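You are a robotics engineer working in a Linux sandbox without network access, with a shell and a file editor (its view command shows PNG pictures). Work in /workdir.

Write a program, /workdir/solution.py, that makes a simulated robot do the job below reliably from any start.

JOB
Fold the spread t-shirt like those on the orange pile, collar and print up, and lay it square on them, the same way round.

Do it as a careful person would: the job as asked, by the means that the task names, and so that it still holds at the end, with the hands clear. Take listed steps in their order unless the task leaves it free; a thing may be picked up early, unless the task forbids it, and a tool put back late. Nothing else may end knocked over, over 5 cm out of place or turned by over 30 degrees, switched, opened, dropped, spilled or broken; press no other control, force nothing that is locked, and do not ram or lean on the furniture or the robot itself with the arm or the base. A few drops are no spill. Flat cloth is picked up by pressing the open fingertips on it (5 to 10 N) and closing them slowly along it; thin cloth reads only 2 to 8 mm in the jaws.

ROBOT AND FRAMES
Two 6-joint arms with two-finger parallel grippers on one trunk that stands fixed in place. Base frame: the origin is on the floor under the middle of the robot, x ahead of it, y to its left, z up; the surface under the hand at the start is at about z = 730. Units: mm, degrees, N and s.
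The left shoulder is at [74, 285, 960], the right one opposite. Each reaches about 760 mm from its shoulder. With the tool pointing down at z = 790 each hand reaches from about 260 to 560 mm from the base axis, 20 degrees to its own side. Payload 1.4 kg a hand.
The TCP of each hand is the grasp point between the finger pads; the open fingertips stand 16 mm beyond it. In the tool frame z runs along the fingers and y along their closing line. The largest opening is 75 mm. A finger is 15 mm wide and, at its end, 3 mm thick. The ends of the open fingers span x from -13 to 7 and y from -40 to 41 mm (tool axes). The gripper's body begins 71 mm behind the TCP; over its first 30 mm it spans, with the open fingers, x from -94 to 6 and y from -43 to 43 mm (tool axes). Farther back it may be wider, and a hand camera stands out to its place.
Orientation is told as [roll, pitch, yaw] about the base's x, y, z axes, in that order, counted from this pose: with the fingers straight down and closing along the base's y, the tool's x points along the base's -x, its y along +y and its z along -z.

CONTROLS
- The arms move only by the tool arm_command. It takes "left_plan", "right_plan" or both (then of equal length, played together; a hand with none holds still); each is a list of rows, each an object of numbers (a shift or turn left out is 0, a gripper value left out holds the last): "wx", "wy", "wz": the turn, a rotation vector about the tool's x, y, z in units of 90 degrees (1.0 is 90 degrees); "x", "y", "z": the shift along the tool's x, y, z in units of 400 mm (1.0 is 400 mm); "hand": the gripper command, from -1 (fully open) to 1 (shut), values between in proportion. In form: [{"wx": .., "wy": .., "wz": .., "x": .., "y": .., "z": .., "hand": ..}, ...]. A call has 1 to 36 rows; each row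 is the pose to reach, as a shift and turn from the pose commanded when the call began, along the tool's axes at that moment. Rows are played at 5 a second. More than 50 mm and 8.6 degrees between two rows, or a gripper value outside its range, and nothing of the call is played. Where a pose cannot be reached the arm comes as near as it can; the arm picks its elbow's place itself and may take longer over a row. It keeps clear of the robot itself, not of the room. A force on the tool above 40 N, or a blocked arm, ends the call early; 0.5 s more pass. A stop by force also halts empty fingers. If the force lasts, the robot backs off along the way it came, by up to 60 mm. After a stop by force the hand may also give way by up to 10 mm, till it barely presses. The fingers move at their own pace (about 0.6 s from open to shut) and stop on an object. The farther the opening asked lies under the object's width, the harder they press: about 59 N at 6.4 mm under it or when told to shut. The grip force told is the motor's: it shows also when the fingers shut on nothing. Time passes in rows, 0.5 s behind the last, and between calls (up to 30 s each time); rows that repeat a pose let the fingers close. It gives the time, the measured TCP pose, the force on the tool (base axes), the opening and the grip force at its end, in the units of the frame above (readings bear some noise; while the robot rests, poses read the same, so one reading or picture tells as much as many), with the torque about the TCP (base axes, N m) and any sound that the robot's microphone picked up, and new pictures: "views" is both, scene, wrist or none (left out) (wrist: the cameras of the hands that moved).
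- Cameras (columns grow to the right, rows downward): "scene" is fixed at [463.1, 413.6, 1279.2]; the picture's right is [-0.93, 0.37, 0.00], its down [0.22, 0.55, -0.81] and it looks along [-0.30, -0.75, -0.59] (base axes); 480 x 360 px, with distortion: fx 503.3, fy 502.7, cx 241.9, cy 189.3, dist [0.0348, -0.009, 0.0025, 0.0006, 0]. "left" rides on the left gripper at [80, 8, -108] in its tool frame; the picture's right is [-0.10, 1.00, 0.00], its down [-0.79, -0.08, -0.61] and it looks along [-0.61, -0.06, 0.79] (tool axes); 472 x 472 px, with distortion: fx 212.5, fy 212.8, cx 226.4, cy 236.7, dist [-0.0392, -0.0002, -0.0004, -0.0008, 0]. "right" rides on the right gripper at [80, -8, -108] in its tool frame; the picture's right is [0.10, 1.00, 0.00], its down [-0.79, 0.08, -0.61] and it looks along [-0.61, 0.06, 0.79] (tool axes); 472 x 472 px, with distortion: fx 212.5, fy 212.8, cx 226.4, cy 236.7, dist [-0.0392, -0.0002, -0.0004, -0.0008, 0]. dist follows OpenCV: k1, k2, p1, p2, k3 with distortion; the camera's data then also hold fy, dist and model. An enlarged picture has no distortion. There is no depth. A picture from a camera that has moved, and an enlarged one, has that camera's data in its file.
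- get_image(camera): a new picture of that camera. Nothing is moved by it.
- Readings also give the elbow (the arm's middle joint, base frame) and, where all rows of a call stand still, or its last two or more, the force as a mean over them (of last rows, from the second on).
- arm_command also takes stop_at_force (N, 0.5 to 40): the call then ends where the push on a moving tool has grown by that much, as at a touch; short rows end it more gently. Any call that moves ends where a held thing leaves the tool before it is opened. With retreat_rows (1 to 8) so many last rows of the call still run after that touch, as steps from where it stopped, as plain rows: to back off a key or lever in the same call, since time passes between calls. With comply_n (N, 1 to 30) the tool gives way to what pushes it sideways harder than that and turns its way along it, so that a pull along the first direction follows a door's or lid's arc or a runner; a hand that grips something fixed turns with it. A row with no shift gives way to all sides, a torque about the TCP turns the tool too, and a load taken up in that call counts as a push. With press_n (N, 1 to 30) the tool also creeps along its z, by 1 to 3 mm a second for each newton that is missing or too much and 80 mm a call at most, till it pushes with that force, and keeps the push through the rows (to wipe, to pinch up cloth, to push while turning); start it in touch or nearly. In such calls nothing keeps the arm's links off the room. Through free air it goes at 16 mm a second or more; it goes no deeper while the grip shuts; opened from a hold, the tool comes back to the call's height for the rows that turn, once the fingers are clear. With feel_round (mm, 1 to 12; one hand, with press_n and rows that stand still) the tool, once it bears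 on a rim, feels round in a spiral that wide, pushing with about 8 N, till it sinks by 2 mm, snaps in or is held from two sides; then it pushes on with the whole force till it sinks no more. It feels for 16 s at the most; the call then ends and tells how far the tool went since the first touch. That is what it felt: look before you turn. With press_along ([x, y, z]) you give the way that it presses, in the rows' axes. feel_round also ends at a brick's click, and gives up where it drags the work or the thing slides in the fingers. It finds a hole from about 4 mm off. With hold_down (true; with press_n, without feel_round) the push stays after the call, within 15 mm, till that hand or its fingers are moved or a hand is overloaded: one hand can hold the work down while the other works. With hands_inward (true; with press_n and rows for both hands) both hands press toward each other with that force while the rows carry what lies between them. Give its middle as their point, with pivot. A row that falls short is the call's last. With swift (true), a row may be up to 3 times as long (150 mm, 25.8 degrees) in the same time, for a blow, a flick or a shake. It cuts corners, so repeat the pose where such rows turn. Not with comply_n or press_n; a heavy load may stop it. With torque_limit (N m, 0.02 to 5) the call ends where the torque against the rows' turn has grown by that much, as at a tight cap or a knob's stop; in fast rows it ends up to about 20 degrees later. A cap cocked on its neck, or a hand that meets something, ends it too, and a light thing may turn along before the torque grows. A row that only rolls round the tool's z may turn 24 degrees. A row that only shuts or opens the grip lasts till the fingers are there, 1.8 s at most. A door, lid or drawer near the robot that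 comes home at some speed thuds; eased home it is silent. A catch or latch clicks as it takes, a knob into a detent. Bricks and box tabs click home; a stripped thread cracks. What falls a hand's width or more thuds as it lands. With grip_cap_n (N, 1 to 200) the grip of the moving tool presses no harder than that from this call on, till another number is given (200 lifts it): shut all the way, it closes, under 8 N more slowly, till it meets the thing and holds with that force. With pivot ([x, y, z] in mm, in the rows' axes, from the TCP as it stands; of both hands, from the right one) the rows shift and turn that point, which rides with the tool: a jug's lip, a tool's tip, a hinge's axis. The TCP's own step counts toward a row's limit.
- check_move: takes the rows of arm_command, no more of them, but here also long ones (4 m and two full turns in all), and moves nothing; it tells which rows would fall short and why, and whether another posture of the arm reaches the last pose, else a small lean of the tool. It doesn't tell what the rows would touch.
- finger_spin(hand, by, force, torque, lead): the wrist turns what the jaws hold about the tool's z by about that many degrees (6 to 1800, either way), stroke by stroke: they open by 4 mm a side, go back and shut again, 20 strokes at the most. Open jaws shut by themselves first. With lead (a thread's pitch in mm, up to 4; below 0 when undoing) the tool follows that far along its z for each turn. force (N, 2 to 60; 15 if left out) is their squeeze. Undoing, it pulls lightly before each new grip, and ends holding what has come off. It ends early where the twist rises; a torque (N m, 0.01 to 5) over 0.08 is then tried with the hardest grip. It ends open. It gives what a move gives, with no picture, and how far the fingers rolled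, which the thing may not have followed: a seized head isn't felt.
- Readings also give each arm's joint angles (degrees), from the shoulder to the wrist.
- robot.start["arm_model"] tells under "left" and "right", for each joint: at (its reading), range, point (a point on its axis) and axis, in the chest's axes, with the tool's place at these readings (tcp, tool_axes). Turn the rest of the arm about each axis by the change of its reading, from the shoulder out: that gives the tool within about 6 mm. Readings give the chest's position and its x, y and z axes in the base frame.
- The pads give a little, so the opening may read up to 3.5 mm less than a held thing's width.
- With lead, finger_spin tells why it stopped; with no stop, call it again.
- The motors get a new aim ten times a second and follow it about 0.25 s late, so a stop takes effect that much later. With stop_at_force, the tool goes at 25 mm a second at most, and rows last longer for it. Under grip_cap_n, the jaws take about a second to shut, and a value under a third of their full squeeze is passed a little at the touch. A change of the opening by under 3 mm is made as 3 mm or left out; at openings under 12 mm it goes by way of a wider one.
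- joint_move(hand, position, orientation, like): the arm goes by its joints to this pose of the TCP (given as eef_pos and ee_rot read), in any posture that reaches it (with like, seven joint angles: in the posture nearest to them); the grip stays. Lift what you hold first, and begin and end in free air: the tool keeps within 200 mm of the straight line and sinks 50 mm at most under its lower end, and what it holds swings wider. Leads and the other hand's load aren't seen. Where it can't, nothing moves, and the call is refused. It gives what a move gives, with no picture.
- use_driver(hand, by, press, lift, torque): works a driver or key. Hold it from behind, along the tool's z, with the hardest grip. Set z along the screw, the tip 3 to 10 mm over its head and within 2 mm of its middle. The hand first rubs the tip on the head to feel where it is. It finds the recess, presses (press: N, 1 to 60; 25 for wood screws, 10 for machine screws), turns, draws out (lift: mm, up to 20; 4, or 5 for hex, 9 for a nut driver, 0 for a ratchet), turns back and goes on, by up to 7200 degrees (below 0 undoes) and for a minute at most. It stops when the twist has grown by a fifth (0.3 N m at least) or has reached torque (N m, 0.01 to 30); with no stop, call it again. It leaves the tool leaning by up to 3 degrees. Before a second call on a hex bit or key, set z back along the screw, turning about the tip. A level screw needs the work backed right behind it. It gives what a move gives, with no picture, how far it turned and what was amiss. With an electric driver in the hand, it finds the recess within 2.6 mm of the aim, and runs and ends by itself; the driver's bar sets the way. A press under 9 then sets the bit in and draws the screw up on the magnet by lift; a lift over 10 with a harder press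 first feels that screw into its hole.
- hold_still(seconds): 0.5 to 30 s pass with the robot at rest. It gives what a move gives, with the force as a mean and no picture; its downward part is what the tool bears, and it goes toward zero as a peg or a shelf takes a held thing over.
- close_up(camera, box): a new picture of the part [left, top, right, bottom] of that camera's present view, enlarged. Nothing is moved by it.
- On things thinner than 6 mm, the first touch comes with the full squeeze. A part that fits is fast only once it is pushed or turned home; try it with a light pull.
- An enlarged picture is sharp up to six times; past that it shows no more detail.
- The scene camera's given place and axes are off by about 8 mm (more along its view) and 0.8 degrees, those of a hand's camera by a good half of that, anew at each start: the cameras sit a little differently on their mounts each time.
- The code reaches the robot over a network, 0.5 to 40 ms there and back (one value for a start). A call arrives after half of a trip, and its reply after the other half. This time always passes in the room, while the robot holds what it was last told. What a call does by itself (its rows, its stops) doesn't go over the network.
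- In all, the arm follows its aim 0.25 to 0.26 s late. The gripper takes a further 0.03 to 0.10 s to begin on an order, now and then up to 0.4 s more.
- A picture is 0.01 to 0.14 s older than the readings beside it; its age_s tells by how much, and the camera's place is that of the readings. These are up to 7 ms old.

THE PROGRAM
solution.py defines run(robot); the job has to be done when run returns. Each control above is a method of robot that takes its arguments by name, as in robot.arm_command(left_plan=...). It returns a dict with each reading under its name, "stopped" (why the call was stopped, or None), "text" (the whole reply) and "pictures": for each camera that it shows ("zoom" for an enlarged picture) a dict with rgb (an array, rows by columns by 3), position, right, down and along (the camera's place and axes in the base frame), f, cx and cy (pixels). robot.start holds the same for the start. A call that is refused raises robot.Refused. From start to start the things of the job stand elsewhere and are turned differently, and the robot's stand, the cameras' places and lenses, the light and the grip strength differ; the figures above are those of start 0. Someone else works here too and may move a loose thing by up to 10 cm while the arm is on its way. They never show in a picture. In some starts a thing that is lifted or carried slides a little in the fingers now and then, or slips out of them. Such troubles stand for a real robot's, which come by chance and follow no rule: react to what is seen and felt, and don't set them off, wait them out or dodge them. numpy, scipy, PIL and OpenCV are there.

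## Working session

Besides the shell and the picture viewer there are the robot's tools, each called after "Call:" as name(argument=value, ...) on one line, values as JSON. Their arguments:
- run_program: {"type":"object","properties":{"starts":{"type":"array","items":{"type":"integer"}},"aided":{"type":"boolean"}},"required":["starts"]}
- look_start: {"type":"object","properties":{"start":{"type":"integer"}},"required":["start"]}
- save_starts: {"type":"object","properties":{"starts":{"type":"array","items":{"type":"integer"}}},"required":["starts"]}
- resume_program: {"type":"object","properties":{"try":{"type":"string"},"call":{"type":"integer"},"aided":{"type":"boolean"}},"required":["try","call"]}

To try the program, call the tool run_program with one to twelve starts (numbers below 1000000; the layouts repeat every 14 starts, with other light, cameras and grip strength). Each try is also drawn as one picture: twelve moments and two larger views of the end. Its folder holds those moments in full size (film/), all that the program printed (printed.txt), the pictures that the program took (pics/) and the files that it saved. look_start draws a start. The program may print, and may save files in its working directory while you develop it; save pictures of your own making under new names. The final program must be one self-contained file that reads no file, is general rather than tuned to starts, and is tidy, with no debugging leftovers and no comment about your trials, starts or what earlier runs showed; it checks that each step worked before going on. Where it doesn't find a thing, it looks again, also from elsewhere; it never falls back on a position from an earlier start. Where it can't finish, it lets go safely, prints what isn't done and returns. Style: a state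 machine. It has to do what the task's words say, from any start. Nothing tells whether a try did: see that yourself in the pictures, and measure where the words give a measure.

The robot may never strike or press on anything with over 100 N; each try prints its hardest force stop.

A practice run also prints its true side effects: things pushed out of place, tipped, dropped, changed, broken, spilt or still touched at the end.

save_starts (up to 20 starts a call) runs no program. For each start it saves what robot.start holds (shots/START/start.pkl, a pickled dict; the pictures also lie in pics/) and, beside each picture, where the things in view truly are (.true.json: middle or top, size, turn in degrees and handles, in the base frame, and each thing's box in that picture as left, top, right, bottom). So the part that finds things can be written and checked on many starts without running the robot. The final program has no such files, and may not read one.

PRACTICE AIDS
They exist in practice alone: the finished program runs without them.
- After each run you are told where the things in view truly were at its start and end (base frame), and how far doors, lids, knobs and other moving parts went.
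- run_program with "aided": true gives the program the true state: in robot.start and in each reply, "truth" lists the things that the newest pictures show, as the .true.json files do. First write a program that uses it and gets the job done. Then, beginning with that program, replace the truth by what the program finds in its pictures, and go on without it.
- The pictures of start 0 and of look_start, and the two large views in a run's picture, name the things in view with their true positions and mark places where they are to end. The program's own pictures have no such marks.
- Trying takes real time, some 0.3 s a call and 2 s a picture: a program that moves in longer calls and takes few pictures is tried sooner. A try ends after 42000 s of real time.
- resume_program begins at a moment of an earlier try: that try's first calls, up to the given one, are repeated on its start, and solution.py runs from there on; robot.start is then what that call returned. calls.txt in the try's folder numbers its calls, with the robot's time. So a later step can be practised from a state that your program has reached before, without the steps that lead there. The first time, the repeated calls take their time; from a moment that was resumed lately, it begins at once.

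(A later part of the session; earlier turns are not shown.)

```bash
cd /workdir && cat p1_head.py && cat p5_job.py
```

```text
"""Fold a spread t-shirt and lay it on the pile of folded ones.

The shirt lies print up.  The steps, each checked in the hand cameras' pictures:

  survey   find the shirt and the pile; calibrate both arms on the shirt's outline
  shift    slide the shirt under a fingertip until both hands can reach one fold line
  flip     lift it by that line and lay it down crosswise, print down, that side folded in
  side     fold the other side in
  halve    fold the shoulders over onto the hem, so that the print is up again
  carry    take it by that fold and bring it round to the pile's collar end
  lay      draw it onto the pile and let go
  smooth   stroke it flat
  inspect  compare it with the pile

A step that goes wrong leads to recover, which lets go, looks again and goes on from the form
that the shirt is in; if that does not help, give_up lets go and tells what is left to do.

Units are mm and degrees.  On the shirt, u runs from the collar to the hem and v across.
"""
from collections import namedtuple

import cv2
import numpy as np
from scipy.spatial.transform import Rotation

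SIDES = ("left", "right")
UP = np.array([0.0, 0.0, 1.0])
TABLE = 730.0
CLOTH = TABLE + 3.0

# Half of the garment's pattern as (u, v), from the back of the neck round to the hem.
PATTERN = np.array([(15, 0), (10.6, 32.6), (0, 50.2), (11, 61.3), (48.7, 151), (89.3, 224),
                    (103.7, 238), (184.7, 187), (165.8, 149), (400, 148)])
LENGTH, HALF_BODY = PATTERN[-1]


class Trouble(Exception):
    """A step cannot be carried out."""


# ---------------------------------------------------------------- geometry

def unit(v):
    return v / np.linalg.norm(v)


def cross(a, b):
    return np.array([a[1] * b[2] - a[2] * b[1], a[2] * b[0] - a[0] * b[2], a[0] * b[1] - a[1] * b[0]])


def wrap(degrees):
    return (degrees + 180.0) % 360.0 - 180.0


def heading(degrees):
    return np.array([np.cos(np.radians(degrees)), np.sin(np.radians(degrees))])


def bearing(v):
    return np.degrees(np.arctan2(v[1], v[0]))


def turn(vector):
    """Rotation matrix of a rotation vector in degrees."""
    return cv2.Rodrigues(np.radians(np.asarray(vector, float)))[0]


def turn_of(matrix):
    return Rotation.from_matrix(matrix).as_rotvec(degrees=True)


def tool(yaw, tilt=0.0, roll=0.0):
    """Tool axes: fingers down, rolled about the finger's width, tilted about the closing line, yawed."""
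    return turn([0, 0, yaw]) @ turn([0, -tilt, 0]) @ turn([roll, 0, 0]) @ np.diag([-1.0, 1.0, -1.0])


def at(xy, z):
    return np.array([xy[0], xy[1], z], float)


def place(pose, uv):
    """Base-frame xy of points given in the frame (x, y, direction of u)."""
    c, s = heading(pose[2])
    return np.asarray(uv, float) @ np.array([[c, s], [-s, c]]) + pose[:2]


def local(pose, xy):
    c, s = heading(pose[2])
    return (np.asarray(xy, float) - pose[:2]) @ np.array([[c, -s], [s, c]])


# ---------------------------------------------------------------- the job

PILE_TOP = TABLE + 60
PILE_FORM = [187.0, 166.0, PILE_TOP - 4]
SQUARE = np.array([(-1, -1), (1, -1), (1, 1), (-1, 1)]) * 90.0
WIDTH, DEPTH, THICKNESS = 170.0, 182.0, 30.0  # of the folded shirt
FOLD = WIDTH / 2
TOLERANCE = 25.0
SURVEY_SPOTS = [(440, 30), (490, 110), (400, -50)]
PILE_SPOTS = [(360, -420), (460, -320), (330, -550)]
MOST_DRAGS, MOST_SETBACKS = 8, 5

# Sliding the spread shirt: the middle of its weight, its radius of gyration, and where a fingertip may drag it.
MIDDLE, GYRATION = np.array([185.0, 0.0]), 140.0
DRAG_SPOTS = [(50, 35), (60, 100), (100, 160), (125, 195), (170, 115), (235, 115), (300, 115), (365, 115), (365, 40)]
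READY_ANGLE = 42.0

# Turning it over: the grips on the fold line, and the hands' way as (x, z) on either side of y = WORK_Y.
FLIP_GRIPS, FLIP_OPENING = {"left": (368.0, FOLD + 5), "right": (60.0, FOLD + 5)}, 50.0
WORK_Y = 105.0
HANG = (222.0, 1045.0)
LAY = [(245.0, 1022.0), (400.0, 895.0), (510.0, 785.0), (552.0, 748.0)]

# A grip on an edge: its place, the edge's outward direction, the hand's yaw, how far in it bites,
# the angle by which the outer finger dips below the inner one, and how far friction holds the hand back.
Edge = namedtuple("Edge", "uv outward yaw bite dip lag", defaults=[0.0, 0.0])
# The point of the shirt that a hand holds, and how far off the expected place that hand saw the shirt.
Hold = namedtuple("Hold", "uv offset")
EDGE_OPENING = 48.0
LEAST_BITE = 20.0  # with less cloth than this between them, the fingers slide off the edge
RETRIES = (7.0, 13.0)  # how much deeper the fingers bite after a miss
SIDE_EDGES = {"left": Edge(np.array([370.0, HALF_BODY]), 90, 0, 27), "right": Edge(np.array([130.0, 221.4]), 58, -32, 30)}
SIDE_LOOP = {"left": 7.0, "right": 15.5}  # cloth taken up by the fold's round
STRIP_WIDTHS = np.array([WIDTH - 6, WIDTH - 1])  # at the shoulders, which widen when they are turned over, and at the hem

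# Halving: the grips on the shoulders, with v counted from the side fold.
SHOULDER_EDGES = {"left": Edge(np.array([20.0, -7.0]), 135, -135, 22, 3, 10), "right": Edge(np.array([20.0, 7.0]), 220, -50, 22)}
# Yaw, tilt and roll that keep the hands apart while they hold both shoulders.
WAITING = (-15, 42, -15)
RISING = {"left": (-25, 33, -10), "right": (30, 14, 22)}
ALOFT = {"left": (5, 15, -33), "right": (18, 24, 30)}
LANDING = {"left": (3, 20, -30), "right": (20, 28, 30)}
# The shoulders' way, as distance from the hem and height: the draw, on to the top of the arc, and down.
DRAW, ARC_UP, ARC_DOWN, LANDED = (292, 110), [(185, 110), (140, 112)], [(95, 98), (60, 62)], (30, 20)
HEM_Y = 100.0  # the hem is drawn this far, into both hands' reach
LEAD = {"left": -5.0, "right": 5.0}  # each hand's pull along the strip in the draw
SPREAD = {"left": 3.0, "right": -19.0}  # each hand's pull across the strip, which keeps it taut

# Carrying: the bite on the fold, then the way as place, height, twist and roll of the hand.
BITE_ROLL, BITE_SLIDE, BITE_CLEARANCE = 40.0, 32.0, 4.0
# Places count from the pile's collar, heights from the table; the twist is a share of the whole turn.
CARRYING = [((-105, -160), 35, 0.1, 35), ((-125, -45), 50, 0.55, 18), ((-80, 7), 112, 0.95, -10), ((-20, 7), 140, 1, -15)]
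# Places count from the pile's fold, heights from its top; the hand stays high until the shirt's end is over the edge.
LAYING = [((-146, 7), 92, -10), ((-86, 7), 85, 5), ((-53, 7), 55, 22), ((-35, 7), 28, 35), ((-23, 7), 18, 40)]
TRAIL = 4.0  # degrees by which the shirt trails the turning hand
HANGING = np.array([(-170, -110), (10, -110), (10, 110), (-170, 110)], float)  # what the carried shirt hides, from the grip

# Smoothing: where each stroke begins, counted from the fold, and its direction; none may catch in the neck opening.
STROKES = [((-70, 10), 90), ((-70, -10), -90), ((-78, 55), 170), ((-78, -55), -170)]
STROKE_OPENING, STROKE_HEIGHT, STROKE_FORCE, STROKE_ROLL, STROKE_LAG = 15.0, 6.0, 5.0, 8.0, 4.0

# The form that each state works on, its nominal sizes, and the directions in which it may lie.
FORMS = {"shift": (spread_shape, [], range(-180, 180, 6)),
         "side": (flipped_shape, [FOLD] * 2, range(60, 121, 6)),
         "halve": (strip_shape, [FOLD] * 4, range(60, 121, 6)),
         "carry": (folded_shape, [DEPTH, WIDTH, CLOTH + 12], range(-180, -89, 6))}
LEFT_TO_DO = {**dict.fromkeys(("survey", "shift", "flip"), "the shirt is not folded"),
              **dict.fromkeys(("side", "halve"), "the shirt is only partly folded"),
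              **dict.fromkeys(("carry", "lay"), "the folded shirt is not on the pile"),
              **dict.fromkeys(("smooth", "inspect"), "the shirt does not lie smooth and square on the pile")}


def attitude(yaw, skew, tilt, roll):
    return tool(yaw + skew, 0, roll) @ turn([0, -tilt, 0])


def dragged(pose, spots, moves, steps=8):
    """Middle and direction of the spread shirt after a fingertip has dragged each spot by each move."""
    finger, middle = np.array(spots, float), np.tile(place(pose, MIDDLE), (len(spots), 1))
    angle, step = np.full(len(spots), pose[2]), moves / steps
    for _ in range(steps):
        arm = finger - middle
        spin = (arm[:, 0] * step[:, 1] - arm[:, 1] * step[:, 0]) / (GYRATION ** 2 + (arm ** 2).sum(1))
        c, s = np.cos(spin), np.sin(spin)
        finger = finger + step
        middle = finger - np.c_[c * arm[:, 0] - s * arm[:, 1], s * arm[:, 0] + c * arm[:, 1]]
        angle = angle + np.degrees(spin)
    return middle, angle


def find_folded(view, form):
    """The folded shirt of about this form that a view shows print up, or None; the print tells which end is which."""
    pose = search([view], *folded_shape(np.r_[0, 0, 0, form]), range(0, 360, 10), 6.0)[0]
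    middle = place(pose, (form[0] / 2, 0))
    ink = view.ink(middle, form[2])
    if ink is None:
        return None
    angle = wrap(pose[2] + 90 * np.round(wrap(bearing(ink - middle) - pose[2]) / 90))
    return np.r_[middle - heading(angle) * form[0] / 2, angle, form]


def find_again(shape, guess, spread, views, swing=18):
    """Measure a known thing, searching for it if it is not where it was; also tells how well it matches."""
    if likeness(views, *shape(guess)) < 0.6:
        pose = search(views, *shape(np.r_[0, 0, 0, guess[3:]]), guess[2] + np.arange(-swing, swing + 1, 6))[0]
        guess = np.r_[pose, guess[3:]]
    found = fit(shape, guess, spread, views, rough=20.0)[0]
    return found, likeness(views, *shape(found))


class Job:
    """The state machine: each state is a method that returns the name of the next."""

    def __init__(self, robot):
        self.hands = Hands(robot)
        self.arms = self.hands.arms
        self.first = self.hands.views(robot.start)
        self.shape, self.shirt = spread_shape, None
        self.pile = None
        self.drags, self.setbacks = 0, []

    def step(self, state):
        """Carry out one state; trouble leads to recover, and too much of it to give_up."""
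        try:
            return getattr(self, state)()
        except (Trouble, self.hands.robot.Refused) as trouble:
            print(f"{state}: {trouble}")
            self.note("TROUBLE", trouble)
            self.setbacks.append(state)
            if state == "give_up":
                return None
            return "recover" if len(self.setbacks) < MOST_SETBACKS else "give_up"

    def note(self, *things):
        pass

    def note_look(self, *cameras):
        pass

    # ------------------------------------------------------------ seeing

    def look_at(self, sights):
        """Pictures from each hand's (point, yaw, distance)."""
        poses = {side: self.arms[side].viewing(*sight) for side, sight in sights.items()}
        self.hands.go(poses, dict.fromkeys(poses, OPEN), rest=1)
        return self.hands.look(*poses)

    def overview(self, middle, distance=400.0):
        x, y = np.clip(middle, (380, -60), (500, 120))
        return self.look_at({"left": (at((x, y + 150), CLOTH), -10, distance),
                             "right": (at((x, y - 150), CLOTH), 10, distance)}) + self.hands.look("scene")

    @property
    def pile_middle(self):
        return place(self.pile, (self.pile[3] / 2, 0))

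    def without_pile(self, views):
        for view in views:
            for z in (TABLE, PILE_TOP):
                view.ignore(self.pile_middle + SQUARE, z)
        return views

    def outline(self, shirt=None):
        return self.shape(self.shirt if shirt is None else shirt)

    def middle(self):
        polygon = self.outline()[0]
        return (polygon.min(0) + polygon.max(0)) / 2

    def locate(self, views, spread, swing=18):
        """Find the shirt in the form that it should have by now, and measure that form."""
        shirt, like = find_again(self.shape, self.shirt, spread, views, swing)
        self.note("located", shirt, like, likeness(views, *self.outline()))
        if like < 0.6:
            raise Trouble("the shirt does not look as it should")
        self.shirt = shirt

    def track(self, view):
        """The shirt's pose as one hand's camera sees it from close by, leaving out what the other hand holds up."""
        form = self.shirt[3:]
        self.without_pile([view])
        holding = [arm for arm in self.arms.values() if arm.holds]
        for arm in holding:
            view.ignore(place(np.r_[arm.tip[:2], self.shirt[2]], SQUARE), CLOTH)
        pose = fit(lambda p: self.shape(np.r_[p, form]), self.shirt[:3], (7, 7, 1.5), [view])[0]
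        like = likeness([view], *self.outline(np.r_[pose, form]), reach=280)
        self.note("tracked", view.arm.side, pose - self.shirt[:3], like)
        if like < 0.45 and not holding:
            raise Trouble("the shirt has been moved")
        return np.r_[pose, form]

    def pile_view(self, middle, second=False):
        return self.look_at({"right": (at(middle, PILE_TOP), *((-50, 270) if second else (0, 340)))})[0]

    def find_pile(self):
        """Measure the pile's top shirt, looking first where the pile was last seen."""
        for spot in ([] if self.pile is None else [self.pile_middle]) + PILE_SPOTS:
            views = [self.pile_view(spot)]
            views[0].ignore(*self.outline())
            guess = find_folded(views[0], PILE_FORM)
            if guess is None:
                continue
            views.append(self.pile_view(place(guess, (guess[3] / 2, 0)), second=True))
            views[1].ignore(*self.outline())
            pile = fit(folded_shape, guess, [20, 20, 10, 10, 10, 2], views)[0]
            self.note("pile", pile, likeness(views, *folded_shape(pile)))
            if likeness(views, *folded_shape(pile)) > 0.75:
                self.pile = pile
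                return
        raise Trouble("the pile is not to be seen")

    def follow_pile(self):
        """Look past the hanging shirt, and measure the pile anew if it has been moved meanwhile."""
        view = self.hands.look("right")[0]
        for z in (CLOTH, PILE_TOP):
            view.ignore(place(np.r_[self.arms["right"].tip[:2], self.pile[2]], HANGING), z)
        self.note("pile in place", likeness([view], *folded_shape(self.pile)))
        if likeness([view], *folded_shape(self.pile)) < 0.8:
            pile, like = find_again(folded_shape, self.pile, [40, 40, 10, 1, 1, 1], [view])
            if like > 0.9:
                self.pile = pile

    def find_laid(self):
        """Measure the shirt that has been laid on the pile; it lies higher than those below, and so looks larger."""
        views = [self.pile_view(self.pile_middle), self.pile_view(self.pile_middle, second=True)]
        guess = find_folded(views[0], self.pile[3:] + (0, 0, THICKNESS))
        if guess is None:
            raise Trouble("no print shows on top of the pile")
        rise = fit(folded_shape, guess, [20, 20, 8, 1, 1, 40], views, rough=20.0)[0][5] - self.pile[5]
        laid = fit(folded_shape, guess, [20, 20, 8, 15, 15, 1], views, rough=20.0)[0]
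        self.note("laid", laid - self.pile, rise, likeness(views, *folded_shape(laid)))
        if rise < THICKNESS / 2 or likeness(views, *folded_shape(laid)) < 0.7:
< truncated lines 324-467 >
...        raise Trouble("the fold lies too close to the pile")
        pose = arm.touching(at(spot, TABLE + 1) + across, yaw, roll=BITE_ROLL)
        self.track(self.hover({"right": pose})["right"])
        self.hands.go({"right": raised(pose, 45)})
        self.hands.press({"right": pose}, 3.0)
        skimming = raised(pose, arm.tip[2] - (pose[0] + pose[1] @ FINGERTIP)[2] + BITE_CLEARANCE)
        self.hands.go({"right": raised(skimming, 12)})
        self.hands.go({"right": skimming})
        self.note_look("right")
        self.hands.go({"right": (skimming[0] - at(out, 0) * BITE_SLIDE, skimming[1])}, step=12.0)
        shares = np.linspace(0, 1, 7)[1:]
        p, R = arm.goal
        self.hands.send({"right": arm.aims([(p - across * (1, 1, 0.75) * share, R) for share in shares])},
                        {"right": OPEN * (1 - shares)})
        self.hands.grip({"right": SHUT})
        self.note_look("right")
        arm.goal = arm.pose
        self.check_hold(["right"], "the fingers did not catch the fold")

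    def stroke(self, start, direction):
        """Smooth the laid shirt: one finger holds it down while the other, a little higher, brushes outward."""
        arm, sign = self.arms["right"], 1 if direction % 360 < 180 else -1
        pose = arm.touching(at(start, PILE_TOP + STROKE_HEIGHT), direction % 180 - 90, roll=sign * STROKE_ROLL)
        if pose is None:
            return
        p, R = pose
        widths = np.linspace(STROKE_OPENING, OPEN, 7)[1:]
        self.hands.go({"right": raised((p, R), 55)}, {"right": STROKE_OPENING})
        self.hands.press({"right": (p, R)}, STROKE_FORCE)
        self.hands.slide({"right": [sign * R[:, 1] * (STROKE_LAG + (width - STROKE_OPENING) / 2) for width in widths]}, {"right": widths})
        self.hands.go({"right": raised(arm.goal, 55)}, step=28.0)

    def let_go(self):
        """Set down what is held, open the hands and take them up and apart."""
        def move_tips(shifts):
            self.hands.go({side: self.arms[side].holding(self.arms[side].tip + shift, self.arms[side].goal[1])
                           for side, shift in shifts.items()}, step=25.0)

        def drop(tip):
            over_pile = self.pile is not None and np.linalg.norm(tip[:2] - self.pile_middle) < 190
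            return UP * min((PILE_TOP if over_pile else TABLE) + 30 - tip[2], 3)

        holding = {side: drop(arm.tip) for side, arm in self.arms.items() if arm.opening < 10}
        if holding:
            move_tips(holding)
            self.hands.grip(dict.fromkeys(holding, 40.0))
        for level, apart in ((TABLE + 70, 0), (PILE_TOP + 110, 50)):
            move_tips({side: (0, sign * apart, max(level - self.arms[side].tip[2], 0)) for side, sign in zip(SIDES, (1, -1))})
        self.hands.reset()
        self.hands.go(PARK, dict.fromkeys(SIDES, OPEN))

    # ------------------------------------------------------------ states

    def survey(self):
        first, self.first = self.first, []
        for spot in SURVEY_SPOTS:
            views = self.overview(spot)
            pose = search(views, mirrored(PATTERN), CLOTH, range(-180, 180, 6))[0]
            self.shirt = fit(spread_shape, pose, [40, 40, 10], views, rough=20.0)[0]
            self.note("spread", self.shirt, likeness(views, *self.outline()))
            if likeness(views, *self.outline()) > 0.5:
                break
        else:
            raise Trouble("no spread shirt is to be seen")
        x, y = np.clip(place(self.shirt, MIDDLE), (380, -60), (480, 120))
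        views += self.look_at({"left": (at((x, y + 130), CLOTH), -70, 340), "right": (at((x, y - 130), CLOTH), 70, 340)})
        views += self.look_at({"left": (at((x + 60, y + 150), CLOTH), 35, 280),
                               "right": (at((x - 40, y - 150), CLOTH), -30, 280)})
        self.shirt, errors, agree = fit(spread_shape, self.shirt, [40, 40, 10], first + views, learn=True)
        self.note("calibrated", self.shirt, agree, *errors.values())
        if any(share < 0.6 for share, view in zip(agree, first + views) if view.arm and len(view.edge) > 60):
            raise Trouble("the pictures of the shirt do not agree")
        for arm, error in errors.items():
            arm.error = error
            arm.goal = arm.pose
        self.find_pile()
        return "shift"

    def shift(self):
        self.locate(self.without_pile(self.overview(self.middle())), [40, 40, 10], swing=60)
        if self.ready_to_flip():
            return "flip"
        middle = place(self.shirt, MIDDLE)
        goal = np.array([np.clip(middle[0], 445, 470), max(np.clip(middle[1], 0, 100), self.pile_middle[1] + 360)])
        spots = np.array([(u, v * sign) for u, v in DRAG_SPOTS for sign in (1, -1)], float)
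        moves = np.array([heading(a) * d for a in range(0, 360, 10) for d in range(40, 281, 20)])
        uv, move = np.repeat(spots, len(moves), 0), np.tile(moves, (len(spots), 1))
        xy = place(self.shirt, uv)
        ends, angles = dragged(self.shirt, xy, move)
        length = np.linalg.norm(move, axis=1)
        pushing = ((mirrored(PATTERN)[:, None] - uv) * local(np.r_[0, 0, self.shirt[2]], move)).sum(2).max(0) / length
        cost = ((((ends - goal) / [18, 45]) ** 2).sum(1) + (wrap(angles - READY_ANGLE) / 7) ** 2
                + (length / 120) ** 2 + (pushing / 90) ** 2)
        self.drags += 1
        for k in np.argsort(cost)[:400 if self.drags <= MOST_DRAGS else 0]:
            for side, arm in self.arms.items():
                yaw = bearing(xy[k] + move[k] / 2 - arm.base[:2])
                route = [arm.touching(at(xy[k] + move[k] * share, CLOTH), yaw, 34) for share in (0, 0.5, 1)]
                if all(route) and min(p[0] for p, _ in route) > 265:
                    self.note("drag", side, uv[k], move[k], ends[k], angles[k], cost[k])
                    self.drag(side, route)
                    self.shirt = np.r_[place(np.r_[ends[k], angles[k]], -MIDDLE), angles[k]]
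                    return "shift"
        raise Trouble("the shirt cannot be slid within reach")

    def flip(self):
        poses = self.flip_poses(dict.fromkeys(SIDES, self.shirt))
        closer = self.flip_poses({side: self.track(view) for side, view in self.hover(poses).items()})
        self.press_on({side: closer[side] or poses[side] for side in SIDES}, FLIP_OPENING)
        self.pinch(dict.fromkeys(SIDES, (0, 0)), FLIP_OPENING)
        self.check_hold(SIDES, "the fingers did not catch the cloth")
        left, right = (self.arms[side].tip[:2] for side in SIDES)
        middle, angle, half = (left + right) / 2, bearing(left - right), np.linalg.norm(left - right) / 2 + 1.5

        def follow(stations, **pace):
            self.hands.move({side: [self.arms[side].holding(at(xy + sign * half * heading(yaw), z), tool(yaw))
                                    for xy, z, yaw in stations] for side, sign in zip(SIDES, (1, -1))}, **pace)
            self.check_hold(SIDES)

        hang = np.array([HANG[0], WORK_Y])
        follow([(middle, 790, angle)], step=25.0)
        follow([(middle + (hang - middle) * share, z, angle + (90 - angle) * spun)
                for share, z, spun in ((0, 900, 0.2), (0.2, 1000, 0.6), (0.5, HANG[1], 0.9), (1, HANG[1], 1))], step=32.0, rest=2)
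        self.note_look("scene")
        follow([(np.array([x, WORK_Y]), z, 90) for x, z in LAY], step=27.0)
        self.release(45.0, lift=10.0)
        self.shape = flipped_shape
        self.shirt = np.array([LAY[-1][0] + 27 - FOLD, WORK_Y - 215, 90, FOLD, FOLD])
        return "side"

    def side(self):
        self.locate(self.without_pile(self.overview((400, self.middle()[1]))), [30, 30, 8, 15, 15])
        top, bottom = np.clip(STRIP_WIDTHS - self.shirt[3:5], FOLD - 10, FOLD + 4)
        holds = self.take_edges(SIDE_EDGES, 1.0)
        self.shirt[:2] += np.mean([self.arms[side].tip[:2] - place(self.shirt, uv) - offset
                                   for side, (uv, offset) in holds.items()], axis=0)
        routes = {}
        for side, edge in SIDE_EDGES.items():
            u, v = edge.uv - heading(edge.outward) * edge.bite
            fold = top + (bottom - top) * u / LENGTH + SIDE_LOOP[side]
            routes[side] = [self.arms[side].holding(
                at(place(self.shirt, (u, fold + (v - fold) * np.cos(a))), CLOTH + 14 * a / np.pi + max(v - fold, 35) * 0.75 * np.sin(a)),
                tool(self.shirt[2] + edge.yaw * np.cos(a))) for a in np.radians([40, 65, 90, 115, 140, 160, 180])]
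        self.hands.move(routes, step=25.0)
        self.release(36.0, heading(self.shirt[2] - 90) * 40)
        self.shape, self.shirt = strip_shape, np.r_[self.shirt, top, bottom]
        return "halve"

    def halve(self):
        self.locate(self.without_pile(self.overview(self.middle())), [20, 20, 5, 8, 8, 20, 20])
        top, bottom = (self.shirt[5:7] - self.shirt[3:5]) / 2
        width = self.shirt[3:7].sum() / 2
        holds = self.take_shoulders()
        self.note("grips", *[x for hold in holds.values() for x in hold])
        shoulders = np.mean([hold.uv[0] for hold in holds.values()])
        line = np.r_[place(self.shirt, (0, top)), self.shirt[2] + np.degrees((bottom - top) / LENGTH)]
        draw = LENGTH - (HEM_Y - line[1]) / heading(line[2])[1]
        hem = np.r_[place(line, (LENGTH - draw, 0)), line[2]]

        def station(side, back, height, attitudes, lead=0):
            """A hand that holds the cloth nearer to the collar keeps farther from the fold, so that both sides are taut."""
            u, v = holds[side].uv
            back, height = (back, height) + unit(np.array([back - DEPTH, height])) * (shoulders - u + lead * LEAD[side])
            return self.arms[side].holding(at(place(hem, (-back, v - top + SPREAD[side])), CLOTH + height),
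                                           attitude(hem[2] - 90, *attitudes[side]))

        def follow(stations, **pace):
            self.hands.move({side: [station(side, *point) for point in stations] for side in SIDES}, step=25.0, **pace)
            self.check_hold(SIDES)

        lifted = LENGTH - draw - shoulders + 15
        follow([(lifted, 35, RISING, 1), ((lifted + DRAW[0]) / 2, DRAW[1] * 0.7, ALOFT, 1), (*DRAW, ALOFT, 1), (*DRAW, ALOFT, 1)]
               + [(*point, ALOFT) for point in ARC_UP], rest=1)
        hem = self.find_hem(hem)
        follow([(*point, ALOFT) for point in ARC_DOWN] + [(*LANDED, LANDING)])
        self.release(18.0, heading(hem[2]) * 45, 11.0)
        self.shape = folded_shape
        self.shirt = np.r_[place(hem, (15, 0)), hem[2] - 180, DEPTH, width + 4, CLOTH + 12]
        self.hands.go({"left": self.arms["left"].holding(self.arms["left"].tip + (0, 150, 60), tool(-10))})
        self.hands.go({"left": PARK["left"]})
        return "carry"

    def carry(self):
        self.find_pile()
        views = [view for yaw, ahead in ((0, 0), (45, 40))
                 for view in self.look_at({"right": (at(place(self.shirt, (DEPTH / 2 + ahead, 0)), CLOTH), yaw, 290)})]
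        self.locate(self.without_pile(views), [20, 20, 5, 12, 8, 1])
        self.bite()
        arm = self.arms["right"]
        yaw, spin = self.shirt[2] + 90, wrap(self.pile[2] - self.shirt[2]) - TRAIL
        self.note("bite", *((self.shirt[3], 0) + local(self.shirt, arm.tip[:2]) * (-1, 1)))
        route = ([(arm.tip[:2] + heading(self.shirt[2]) * 25, 25, 0, BITE_ROLL)]
                 + [(place(self.pile, uv), *rest) for uv, *rest in CARRYING])
        self.hands.move({"right": [arm.holding(at(xy, TABLE + z), tool(yaw + spin * share, 0, roll)) for xy, z, share, roll in route]},
                        step=28.0, rest=1)
        self.check_hold(["right"])
        return "lay"

    def lay(self):
        arm = self.arms["right"]
        self.follow_pile()

        def laying(uv, z, most):
            """The hand rolls toward the robot no farther than the robot's stand allows."""
            tip = at(place(self.pile, np.add(uv, (self.pile[3], 0))), PILE_TOP + z)
            for roll in np.arange(most, -36, -5):
                R = tool(self.pile[2] + 90 - TRAIL, 0, roll)
                if arm.clears(tip - R @ FINGERTIP, R):
                    break
            return arm.holding(tip, R)

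        self.hands.move({"right": [laying(*point) for point in LAYING]}, step=20.0)
        self.check_hold(["right"])
        self.note_look("right", "scene")
        self.hands.grip({"right": 40.0})
        p, R = arm.goal
        back = p + R @ FINGERTIP - R[:, 2] * 40 + at(heading(self.pile[2]), 0) * 8
        self.hands.move({"right": [arm.holding(back, R), arm.holding(back + UP * 90, R)]}, step=20.0)
        return "smooth"

    def smooth(self):
        laid = self.find_laid()
        for uv, direction in STROKES:
            self.stroke(place(laid, np.add(uv, (laid[3], 0))), laid[2] + direction)
        return "inspect"

    def inspect(self):
        laid = self.find_laid()
        self.hands.go(PARK)
        self.note_look("scene")
        top, below = (local(self.pile, folded_shape(shirt)[0]) for shirt in (laid, self.pile))
        edges = np.abs(np.r_[top.min(0) - below.min(0), top.max(0) - below.max(0)]).max()
        size = np.abs(laid[3:5] - self.pile[3:5]).max()
        verdict = "Done" if max(edges, size) <= TOLERANCE else "Not done neatly"
        print(f"{verdict}: the shirt lies on the pile, its size off by {size:.0f} mm and its edges by up to {edges:.0f} mm")
        return None

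    def recover(self):
        """Let go, see what form the shirt is in, and go on from there."""
        self.let_go()
        if self.pile is None:
            return "survey"
        for spot in SURVEY_SPOTS:
            views, found = self.without_pile(self.overview(spot)), []
            for state, (shape, sizes, angles) in FORMS.items():
                shirt = np.r_[search(views, *shape(np.r_[0, 0, 0, sizes]), angles)[0], sizes]
                shirt = fit(shape, shirt, [20, 20, 6] + [8] * len(sizes), views, rough=20.0)[0]
                found.append((likeness(views, *shape(shirt)), state, shape, shirt))
            self.note("forms", *[(state, round(like, 2)) for like, state, _, _ in found])
            like, state, shape, shirt = max(found, key=lambda entry: entry[0])
            if like > 0.75 and shape is folded_shape:
                views = self.look_at({"right": (at(place(shirt, (DEPTH / 2, 0)), CLOTH), 0, 290)})
                shirt = find_folded(self.without_pile(views)[0], FORMS[state][1])
            if like > 0.75 and shirt is not None:
                self.shape, self.shirt = shape, shirt
                return state
        return "inspect" if {"carry", "lay", "smooth", "inspect"} & set(self.setbacks) else "give_up"

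    def give_up(self):
        print("Not done:", next(LEFT_TO_DO[state] for state in reversed(self.setbacks) if state in LEFT_TO_DO))
        self.let_go()
        return None


def run(robot):
    job, state = Job(robot), "survey"
    while state:
        state = job.step(state)
```

```bash
cd /workdir && sed -n 230,385p p5_job.py
```

```text
        rise = fit(folded_shape, guess, [20, 20, 8, 1, 1, 40], views, rough=20.0)[0][5] - self.pile[5]
        laid = fit(folded_shape, guess, [20, 20, 8, 15, 15, 1], views, rough=20.0)[0]
        self.note("laid", laid - self.pile, rise, likeness(views, *folded_shape(laid)))
        if rise < THICKNESS / 2 or likeness(views, *folded_shape(laid)) < 0.7:
            raise Trouble("no folded shirt has come to lie on the pile")
        return laid

    def find_hem(self, hem):
        """The frame at the middle of the hem, as the left hand sees it while the shoulders hang over it."""
        def end(p):
            return place(p, [(-300, -p[3]), (0, -p[3]), (0, p[3]), (-300, p[3])]), CLOTH + 6

        view, half = self.hands.look("left")[0], self.shirt[[4, 6]].mean()
        view.keep_edges(place(hem, [(-120, -half - 45), (50, -half - 45), (50, half + 45), (-120, half + 45)]), CLOTH)
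        found, _, agree = fit(end, np.r_[hem, half], [15, 18, 4, 3], [view], rough=20.0)
        self.note("hem", found[:3], found[:3] - hem, agree, len(view.edge))
        return found[:3] if agree[0] > 0.7 else hem

    # ------------------------------------------------------------ handling

    def approach(self, side, pose):
        p, R = pose
        return [self.arms[side].holding(p + R @ FINGERTIP + UP * lift, R) for lift in (HOVER + 40, HOVER)]

    def hover(self, poses):
        """Bring the open hands over these poses; returns each one's picture."""
        if not all(poses.values()):
            raise Trouble("the shirt lies out of reach")
        self.hands.move({side: self.approach(side, pose) for side, pose in poses.items()}, dict.fromkeys(poses, OPEN), rest=1)
        return dict(zip(poses, self.hands.look(*poses)))

    def press_on(self, poses, opening):
        """Press the open fingertips on the cloth; returns each hand's picture."""
        self.hands.go({side: raised(pose, 48) for side, pose in poses.items()}, dict.fromkeys(poses, opening))
        self.hands.press(poses, PINCH_FORCE)
        views = self.without_pile(self.hands.look(*poses))
        like = max(likeness([view], *self.outline(), reach=280) for view in views)
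        self.note("pressed", like)
        if like < 0.4:
            raise Trouble("the shirt has been moved")
        return dict(zip(poses, views))

    def pinch(self, slides, opening):
        """Close the fingertips slowly along the cloth, each hand sliding as told meanwhile."""
        shares = np.linspace(0, 1, 9)[1:]
        self.hands.slide({side: np.outer(shares, at(slide, 0)) for side, slide in slides.items()},
                         dict.fromkeys(slides, opening * (1 - shares)))
        self.hands.grip(dict.fromkeys(slides, SHUT))
        self.note_look(*slides)

    def check_hold(self, sides, complaint="the cloth slipped from the fingers"):
        if not all(self.arms[side].holds for side in sides):
            raise Trouble(complaint)

    def sweep_in(self, edges):
        """Pinch the cloth at its edge: one finger bears on it, the other sweeps the edge in from the table."""
        def pose_at(side):
            edge = edges[side]
            return self.arms[side].touching(at(points[side] + outward[side] * (EDGE_OPENING / 2 - edge.bite), CLOTH),
                                            wrap(self.shirt[2] + edge.yaw), roll=edge.dip * np.sign(wrap(edge.yaw - edge.outward)))

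        def inner_finger(side):
            return self.arms[side].tip - at(outward[side], 0) * EDGE_OPENING / 2

        outward = {side: heading(self.shirt[2] + edge.outward) for side, edge in edges.items()}
        points = {side: place(self.shirt, edge.uv) for side, edge in edges.items()}
        poses, offsets = {side: pose_at(side) for side in edges}, {}
        for side, view in self.hover(poses).items():
            point = place(self.track(view), edges[side].uv)
            offsets[side] = point - points[side]
            points[side] = point + outward[side] * (view.border(point, outward[side], CLOTH) or 0)
            poses[side] = pose_at(side) or poses[side]
        for side, view in self.press_on(poses, EDGE_OPENING).items():
            bite = view.overhang(inner_finger(side), outward[side])
            self.note("overhang", side, bite)
            if bite < LEAST_BITE:
                points[side] = points[side] - outward[side] * min(edges[side].bite + 2 - bite, RETRIES[-1])
                self.hands.go({side: raised(poses[side], 25)}, step=25.0)
                view = self.press_on({side: pose_at(side) or poses[side]}, EDGE_OPENING)[side]
                self.note("overhang again", side, view.overhang(inner_finger(side), outward[side]))
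        holds = {side: Hold(local(self.shirt, inner_finger(side)[:2] - offsets[side]), offsets[side]) for side in edges}
        self.pinch({side: -outward[side] * (EDGE_OPENING / 2 + edge.lag) for side, edge in edges.items()}, EDGE_OPENING)
        return holds

    def take_edges(self, edges, thickness):
        """Take these edges; a hand that has caught less than this thickness of cloth tries again, farther in."""
        holds = self.sweep_in(edges)
        for more in RETRIES:
            again = {side: edge._replace(bite=edge.bite + more, lag=edge.lag + more) for side, edge in edges.items()
                     if self.arms[side].opening < thickness}
            if again:
                self.note("again", *again)
                self.hands.grip(dict.fromkeys(again, EDGE_OPENING))
                self.hands.go({side: raised(self.arms[side].goal, 40) for side in again}, step=25.0)
                holds.update(self.sweep_in(again))
        self.check_hold(edges, "the fingers did not catch the cloth")
        return holds

    def take_shoulders(self):
        """Take the strip by both shoulders: the left hand first, which then leans back to make room for the right."""
        def take(side, fold):
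            edge = SHOULDER_EDGES[side]
            return self.take_edges({side: edge._replace(uv=edge.uv + (0, fold))}, 2.0)

        left = self.arms["left"]
        self.hands.go({"right": PARK["right"]})
        holds = take("left", self.shirt[5])
        self.hands.go({"left": left.holding(left.tip + UP * 14, attitude(self.shirt[2] - 90, *WAITING))})
        return {**holds, **take("right", -self.shirt[3])}

    def release(self, opening, sweep=(0, 0), lift=0.0):
        """Let go with both hands, brush over what was pinched so that it falls flat, and rise."""
        self.check_hold(SIDES)
        self.note_look(*SIDES, "scene")
        self.hands.grip(dict.fromkeys(SIDES, opening))
        goals = {side: arm.goal for side, arm in self.arms.items()}
        self.hands.move({side: [self.arms[side].holding(p + R @ FINGERTIP + at(np.multiply(sweep, share), z), R)
                                for share, z in ((0.5, lift), (1, lift), (1.1, 35), (0.5, 110))]
                         for side, (p, R) in goals.items()}, step=28.0)

    def drag(self, side, route):
        other = SIDES[side == "left"]
        self.hands.go({side: raised(route[0], HOVER), other: PARK[other]}, {side: SHUT})
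        self.hands.press({side: route[0]}, 4.0)
        arm = self.arms[side]
        depth = arm.told[0][2] - arm.nudged(*route[0], -arm.error[:6])[0][2]
        told = [arm.nudged(*raised(pose, depth), -arm.error[:6]) for pose in route[1:]]
        self.hands.send(subdivide({side: arm.told}, {side: told}, 22.0, 7.5))
        arm.goal = route[-1]
        self.hands.go({side: raised(route[-1], HOVER)}, step=35.0)

    def flip_poses(self, shirts):
        return {side: self.arms[side].touching(at(place(shirt, FLIP_GRIPS[side]), CLOTH), wrap(shirt[2]))
                for side, shirt in shirts.items()}

    def ready_to_flip(self):
        poses = self.flip_poses(dict.fromkeys(SIDES, self.shirt))
        if not all(poses.values()) or gap(self.arms, poses) < 45 or any(R[2, 2] > -0.92 for _, R in poses.values()):
            return False
        closer = {side: (p + (0, inward, 0), R) for (side, (p, R)), inward in zip(poses.items(), (-10, 10))}
        return self.hands.possible({side: self.approach(side, pose) + [pose] for side, pose in closer.items()})

    def bite(self):
        """Slide one finger under the fold of the halved shirt and close the other on it from above."""
        arm, yaw, out = self.arms["right"], self.shirt[2] + 90, heading(self.shirt[2])
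        across, spot = tool(yaw, 0, BITE_ROLL)[:, 1] * OPEN / 2, place(self.shirt, (self.shirt[3] + 15, 0))
        if depth_in(folded_shape(self.pile)[0], [spot])[0] > -35:
            raise Trouble("the fold lies too close to the pile")
        pose = arm.touching(at(spot, TABLE + 1) + across, yaw, roll=BITE_ROLL)
        self.track(self.hover({"right": pose})["right"])
        self.hands.go({"right": raised(pose, 45)})
        self.hands.press({"right": pose}, 3.0)
        skimming = raised(pose, arm.tip[2] - (pose[0] + pose[1] @ FINGERTIP)[2] + BITE_CLEARANCE)
        self.hands.go({"right": raised(skimming, 12)})
        self.hands.go({"right": skimming})
        self.note_look("right")
```

```bash
cd /workdir && cat p2_arm.py p4_motion.py
```

```text
# ---------------------------------------------------------------- arms

JOINTS = [0, 1, 3, 4, 5, 6]
FINGERTIP = np.array([-3.0, 0.0, 16.0])
CAMERA = np.array([85.0, 0.0, -112.0])
SIGHT = unit(np.array([-0.2, 0.0, 1.0]))  # the middle of what a hand camera sees past the fingers
SHELF = np.array([(-500, -440, 0), (150, 440, 850)], float)  # the robot's own stand
FOOT_RADIUS, FOOT_TOP = 45.0, 960.0
FRICTION_LAG = np.array([0.3, 1.1, 0.8, 0.9, 0.75, 0.9])  # degrees by which each joint trails its command
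COMPLIANCE = np.array([0.65, 0.65, 0.65, 1.7, 3.0, 3.0])  # degrees by which each joint yields to 1 N m
HAND_BALLS = np.array([(0, 0, 0, 12), (-12, 0, -40, 25), (-45, 0, -85, 50), (-45, 45, -70, 38), (-45, -45, -70, 38),
                       (-44, 0, -125, 35), (10, 0, -124, 10), (45, 0, -118, 10), (*CAMERA, 24)], float)


class Arm:
    """One arm: closed-form kinematics, its calibration, and the pose it was last told."""

    def __init__(self, side, start):
        self.side = side
        model = start["arm_model"][side]
        chest, axes = np.array(start["chest position"]), np.array(start["chest axes"]).T
        points = np.array(model["point"])[JOINTS] @ axes.T + chest
        lines = np.array(model["axis"])[JOINTS] @ axes.T
        tcp, R = axes @ model["tcp"] + chest, axes @ np.array(model["tool_axes"]).T
        wrist = points[5] + lines[5] * ((points[4] - points[5]) @ lines[5])
        self.base = points[0]
        self.shoulder = np.linalg.norm((points[1] - points[0])[:2]), points[1][2]
        self.links = [np.linalg.norm(b - a) for a, b in zip(points[1:4], (points[2], points[3], wrist))]
        self.wrist = R.T @ (wrist - tcp)
        angles, _, own = self.posture(tcp, R)
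        sign = np.sign((own * lines).sum(1))
        ends = sign[:, None] * (np.array(model["range"])[JOINTS] - np.array(model["at"])[JOINTS, None])
        self.limits = np.sort(ends, axis=1) + angles[:, None]
        self.error = np.zeros(12)  # six joint offsets, then the camera mount's turn and shift
        self.lag = np.zeros(6)
        self.read(start)
        self.told = self.goal = self.reading

    def posture(self, p, R):
        """Joint angles, points and axes for a tool pose; out of reach, the arm is straight."""
        upper, fore, neck = self.links
        wrist, z = p + R @ self.wrist, R[:, 2]
        out = unit(at(wrist - self.base, 0))
        across = cross(UP, out)
        drop = unit(z - across * (z @ across))
        shoulder = at(self.base + out * self.shoulder[0], self.shoulder[1])
        end = wrist - neck * drop
        span = np.linalg.norm(end - shoulder)
        bend = np.arccos(np.clip((span ** 2 - upper ** 2 - fore ** 2) / (2 * upper * fore), -1, 1))
        first = (np.arctan2((end - shoulder) @ out, (end - shoulder)[2])
                 - np.arctan2(fore * np.sin(bend), upper + fore * np.cos(bend)))
        elbow = shoulder + upper * (np.sin(first) * out + np.cos(first) * UP)
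        swing = cross(across, drop)
        angles = wrap(np.degrees([np.arctan2(out[1], out[0]), first, bend,
                                  np.arctan2(drop @ out, drop[2]) - first - bend,
                                  np.arctan2(cross(drop, z) @ swing, drop @ z),
                                  np.arctan2(cross(swing, R[:, 0]) @ z, swing @ R[:, 0])]))
        return (angles, np.array([self.base, shoulder, elbow, end, wrist, wrist]),
                np.array([UP, across, across, across, swing, z]))

    def clears(self, p, R):
        """True if the pose keeps the hand off the robot's stand and off the foot of its own arm."""
        centres = p + HAND_BALLS[:, :3] @ R.T
        stand = np.linalg.norm(centres - np.clip(centres, *SHELF), axis=1)
        foot = np.linalg.norm(centres - np.clip(centres, at(self.base, 0), at(self.base, FOOT_TOP)), axis=1) - FOOT_RADIUS
        return bool(np.all(np.minimum(stand, foot) > HAND_BALLS[:, 3] + 10))

    def reaches(self, p, R):
        """True if the pose is clear and leaves room at every joint."""
        angles = self.posture(p, R)[0]
        return bool(self.clears(p, R) and angles[2] > 30 and np.all(angles > self.limits[:, 0] + 7)
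                    and np.all(angles < self.limits[:, 1] - 7))

    def leanings(self, p, R):
        axis = cross(unit(at(p - self.base, 0)), UP)
        return (turn(axis * lean) @ R for lean in sorted(range(-40, 70, 2), key=abs))

    def touching(self, tip, yaw, most=46, roll=0.0):
        """The most upright pose with the fingertips at tip and room above it, or None."""
        for tilt in sorted(range(-30, most + 1, 2), key=abs):
            R = tool(yaw, 0, roll) @ turn([0, -tilt, 0])
            p = tip - R @ FINGERTIP + UP * 10 * abs(R[2, 0])
            if all(self.reaches(p + UP * lift, R) for lift in (-25, 0, 60)):
                return p, R
        return None

    def holding(self, tip, R):
        """The pose with the fingertips at tip, leaned from R in the arm's plane no more than it takes."""
        for leaned in self.leanings(tip, R):
            if self.reaches(tip - leaned @ FINGERTIP, leaned):
                return tip - leaned @ FINGERTIP, leaned
        raise Trouble(f"the {self.side} hand cannot reach {np.round(tip)}")

    def viewing(self, point, yaw, distance):
        """A pose from which the hand's camera has the point in plain view."""
        for R in self.leanings(point, tool(yaw)):
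            p = point - R @ (SIGHT * distance + CAMERA)
            if self.reaches(p, R):
                return p, R
        raise Trouble(f"the {self.side} camera cannot be brought over {np.round(point)}")

    def balls(self, p, R):
        """Centres and radii of balls that cover the arm."""
        _, (_, shoulder, elbow, end, wrist, _), axes = self.posture(p, R)
        chain = np.vstack([np.linspace(shoulder, elbow, 5), np.linspace(elbow, end, 7), wrist, wrist + 40 * axes[4]])
        return (np.vstack([chain, p + HAND_BALLS[:, :3] @ R.T]),
                np.r_[[42] * 5, [35] * 6, 45, 40, 40, HAND_BALLS[:, 3]])

    def twists(self, p, R, point):
        """6 x 6: the turn (degrees) of the tool and the shift of a point on it, per degree of each joint."""
        _, points, axes = self.posture(p, R)
        return np.vstack([axes.T, np.radians(np.cross(axes, point - points)).T])

    def nudged(self, p, R, joints):
        step = self.twists(p, R, p) @ joints
        return p + step[3:], turn(step[:3]) @ R

    def read(self, reply):
        R = Rotation.from_euler("xyz", reply[self.side + "_ee_rot"], degrees=True).as_matrix() @ tool(0)
        self.reading = np.array(reply[self.side + "_eef_pos"], float), R
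        self.angles = reply[self.side + "_joint angles"]
        self.opening = reply[self.side + "_opening"]
        self.force = np.array(reply[self.side + "_force"], float)

    @property
    def pose(self):
        """Where the tool truly is."""
        return self.nudged(*self.reading, self.error[:6])

    @property
    def tip(self):
        p, R = self.pose
        return p + R @ FINGERTIP

    @property
    def holds(self):
        """True if the fingers are shut with cloth between them."""
        return 0.3 < self.opening < 10

    def aims(self, poses):
        """What to command for these true poses, allowing for the joints' offsets and friction."""
        before, result = self.posture(*self.pose)[0], []
        for p, R in poses:
            angles = self.posture(p, R)[0]
            self.lag = np.clip(self.lag + wrap(angles - before), -FRICTION_LAG, FRICTION_LAG)
            result.append(self.nudged(p, R, self.lag - self.error[:6]))
            before = angles
        return result

    def bearing_down(self, pose, force):
        """The command that, instead of this one, pushes the fingertips straight down with this much more force."""
        lever = np.degrees(self.twists(*self.reading, self.reading[0] + self.reading[1] @ FINGERTIP)[5]) / 1000
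        return self.nudged(*pose, -COMPLIANCE * lever * force)

    def row(self, p, R):
        shift = self.told[1].T @ (p - self.told[0]) / 400
        spin = turn_of(self.told[1].T @ R) / 90
        return {key: float(value) for key, value in zip(("x", "y", "z", "wx", "wy", "wz"), (*shift, *spin))}


def gap(arms, poses):
    """The least distance between the two arms in these poses."""
    (a, ra), (b, rb) = (arms[side].balls(*poses[side]) for side in SIDES)
    return (np.linalg.norm(a[:, None] - b, axis=2) - ra[:, None] - rb).min()


# ---------------------------------------------------------------- motion

OPEN, SHUT = 75.0, 0.0
HOVER = 85.0
PINCH_FORCE = 7.0
PARK = {"left": (np.array([310.0, 430.0, 990.0]), tool(0, 5)), "right": (np.array([310.0, -430.0, 990.0]), tool(0, 5))}


def raised(pose, lift):
    return pose[0] + UP * lift, pose[1]


def subdivide(starts, routes, step, spin):
    """Rows through the routes' poses, the same number for each hand, none longer than step and spin."""
    paths, last = {side: [] for side in routes}, dict(starts)
    for poses in zip(*routes.values()):
        legs = {side: (p - last[side][0], turn_of(last[side][1].T @ R)) for side, (p, R) in zip(routes, poses)}
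        count = max(max(np.linalg.norm(shift) / step, np.linalg.norm(w) / spin) for shift, w in legs.values())
        for side, (shift, w) in legs.items():
            p, R = last[side]
            shares = np.linspace(0, 1, max(1, int(np.ceil(count))) + 1)[1:]
            paths[side] += [(p + shift * share, R @ turn(w * share)) for share in shares]
        last = dict(zip(routes, poses))
    return paths


class Hands:
    """Both arms, moved through true poses in the base frame."""

    def __init__(self, robot):
        self.robot = robot
        self.arms = {side: Arm(side, robot.start) for side in SIDES}

    def views(self, reply):
        return [View(picture, self.arms.get(name)) for name, picture in reply["pictures"].items()]

    def look(self, *cameras):
        return [view for camera in cameras for view in self.views(self.robot.get_image(camera=camera))]

    def send(self, paths, openings=None):
        """Command these poses row by row; an opening is one width or a width for each row."""
        count = len(next(iter(paths.values())))
        for first in range(0, count, 36):
            plans = {side: [self.arms[side].row(*pose) for pose in path[first:first + 36]]
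                     for side, path in paths.items()}
            for side, opening in (openings or {}).items():
                for row, width in zip(plans[side], np.broadcast_to(opening, count)[first:]):
                    row["hand"] = float(1 - 2 * width / OPEN)
            reply = self.robot.arm_command(**{side + "_plan": plan for side, plan in plans.items()})
            for arm in self.arms.values():
                arm.read(reply)
            ended_early = reply["stopped"] or next((key for key in reply if "out of reach" in key), None)
            for side, path in paths.items():
                self.arms[side].told = self.arms[side].reading if ended_early else path[first:first + 36][-1]
            if ended_early:
                for side in paths:
                    self.arms[side].goal = self.arms[side].pose
                raise Trouble(ended_early)

    def move(self, routes, openings=None, step=42.0, spin=7.5, rest=0):
        """Go through each hand's poses in straight lines."""
        paths = subdivide({side: self.arms[side].goal for side in routes}, routes, step, spin)
        aims = {side: self.arms[side].aims(path + path[-1:] * rest) for side, path in paths.items()}
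        for side, route in routes.items():
            self.arms[side].goal = route[-1]
        self.send(subdivide({side: self.arms[side].told for side in routes}, aims, 49.0, 8.4), openings)

    def possible(self, routes):
        """True if the robot itself sees no trouble in going through these poses."""
        plans = {side + "_plan": [arm.row(*arm.nudged(*pose, -arm.error[:6])) for pose in routes[side]]
                 for side, arm in self.arms.items()}
        return "fall short" not in self.robot.check_move(**plans)["text"]

    def go(self, poses, openings=None, **pace):
        self.move({side: [pose] for side, pose in poses.items()}, openings, **pace)

    def reset(self):
        """Command each arm, in free air, to where it reads, so that its commanded pose is known exactly."""
        for side, arm in self.arms.items():
            p, R = arm.told = arm.reading
            orientation = Rotation.from_matrix(R @ tool(0).T).as_euler("xyz", degrees=True)
            arm.read(self.robot.joint_move(hand=side, position=p.tolist(), orientation=orientation.tolist(), like=arm.angles))
            arm.goal = arm.pose

    def grip(self, openings):
        self.send({side: [self.arms[side].told] * np.size(width) for side, width in openings.items()}, openings)

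    def slide(self, shifts, openings):
        """Shift hands that bear on something, a row for each shift, without changing their push."""
        paths = {side: [(self.arms[side].told[0] + shift, self.arms[side].told[1]) for shift in rows] for side, rows in shifts.items()}
        for side, rows in shifts.items():
            self.arms[side].goal = self.arms[side].goal[0] + rows[-1], self.arms[side].goal[1]
        self.send(paths, openings)

    def press(self, poses, force):
        """Come down from above onto these poses and bear on what lies there with about this force."""
        self.go({side: raised(pose, 25) for side, pose in poses.items()}, step=28.0)
        self.go({side: raised(pose, 12) for side, pose in poses.items()})
        arms = [self.arms[side] for side in poses]
        idle = {arm: np.clip(arm.force[2], -1, 3) for arm in arms}
        aims = {arm.side: arm.aims([raised(poses[arm.side], 3)]) for arm in arms}
        for arm in arms:
            arm.goal = poses[arm.side]
            aims[arm.side].append(arm.bearing_down(aims[arm.side][0], force))
        for _ in range(4):
            self.send(subdivide({arm.side: arm.told for arm in arms}, aims, 12.0, 4.0))
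            short = {arm: np.clip(force + idle[arm] - arm.force[2], -4, 4) for arm in arms}
            if max(map(abs, short.values())) < 2.0:
                break
            aims = {arm.side: [arm.bearing_down(arm.told, 0.8 * short[arm])] for arm in arms}
```

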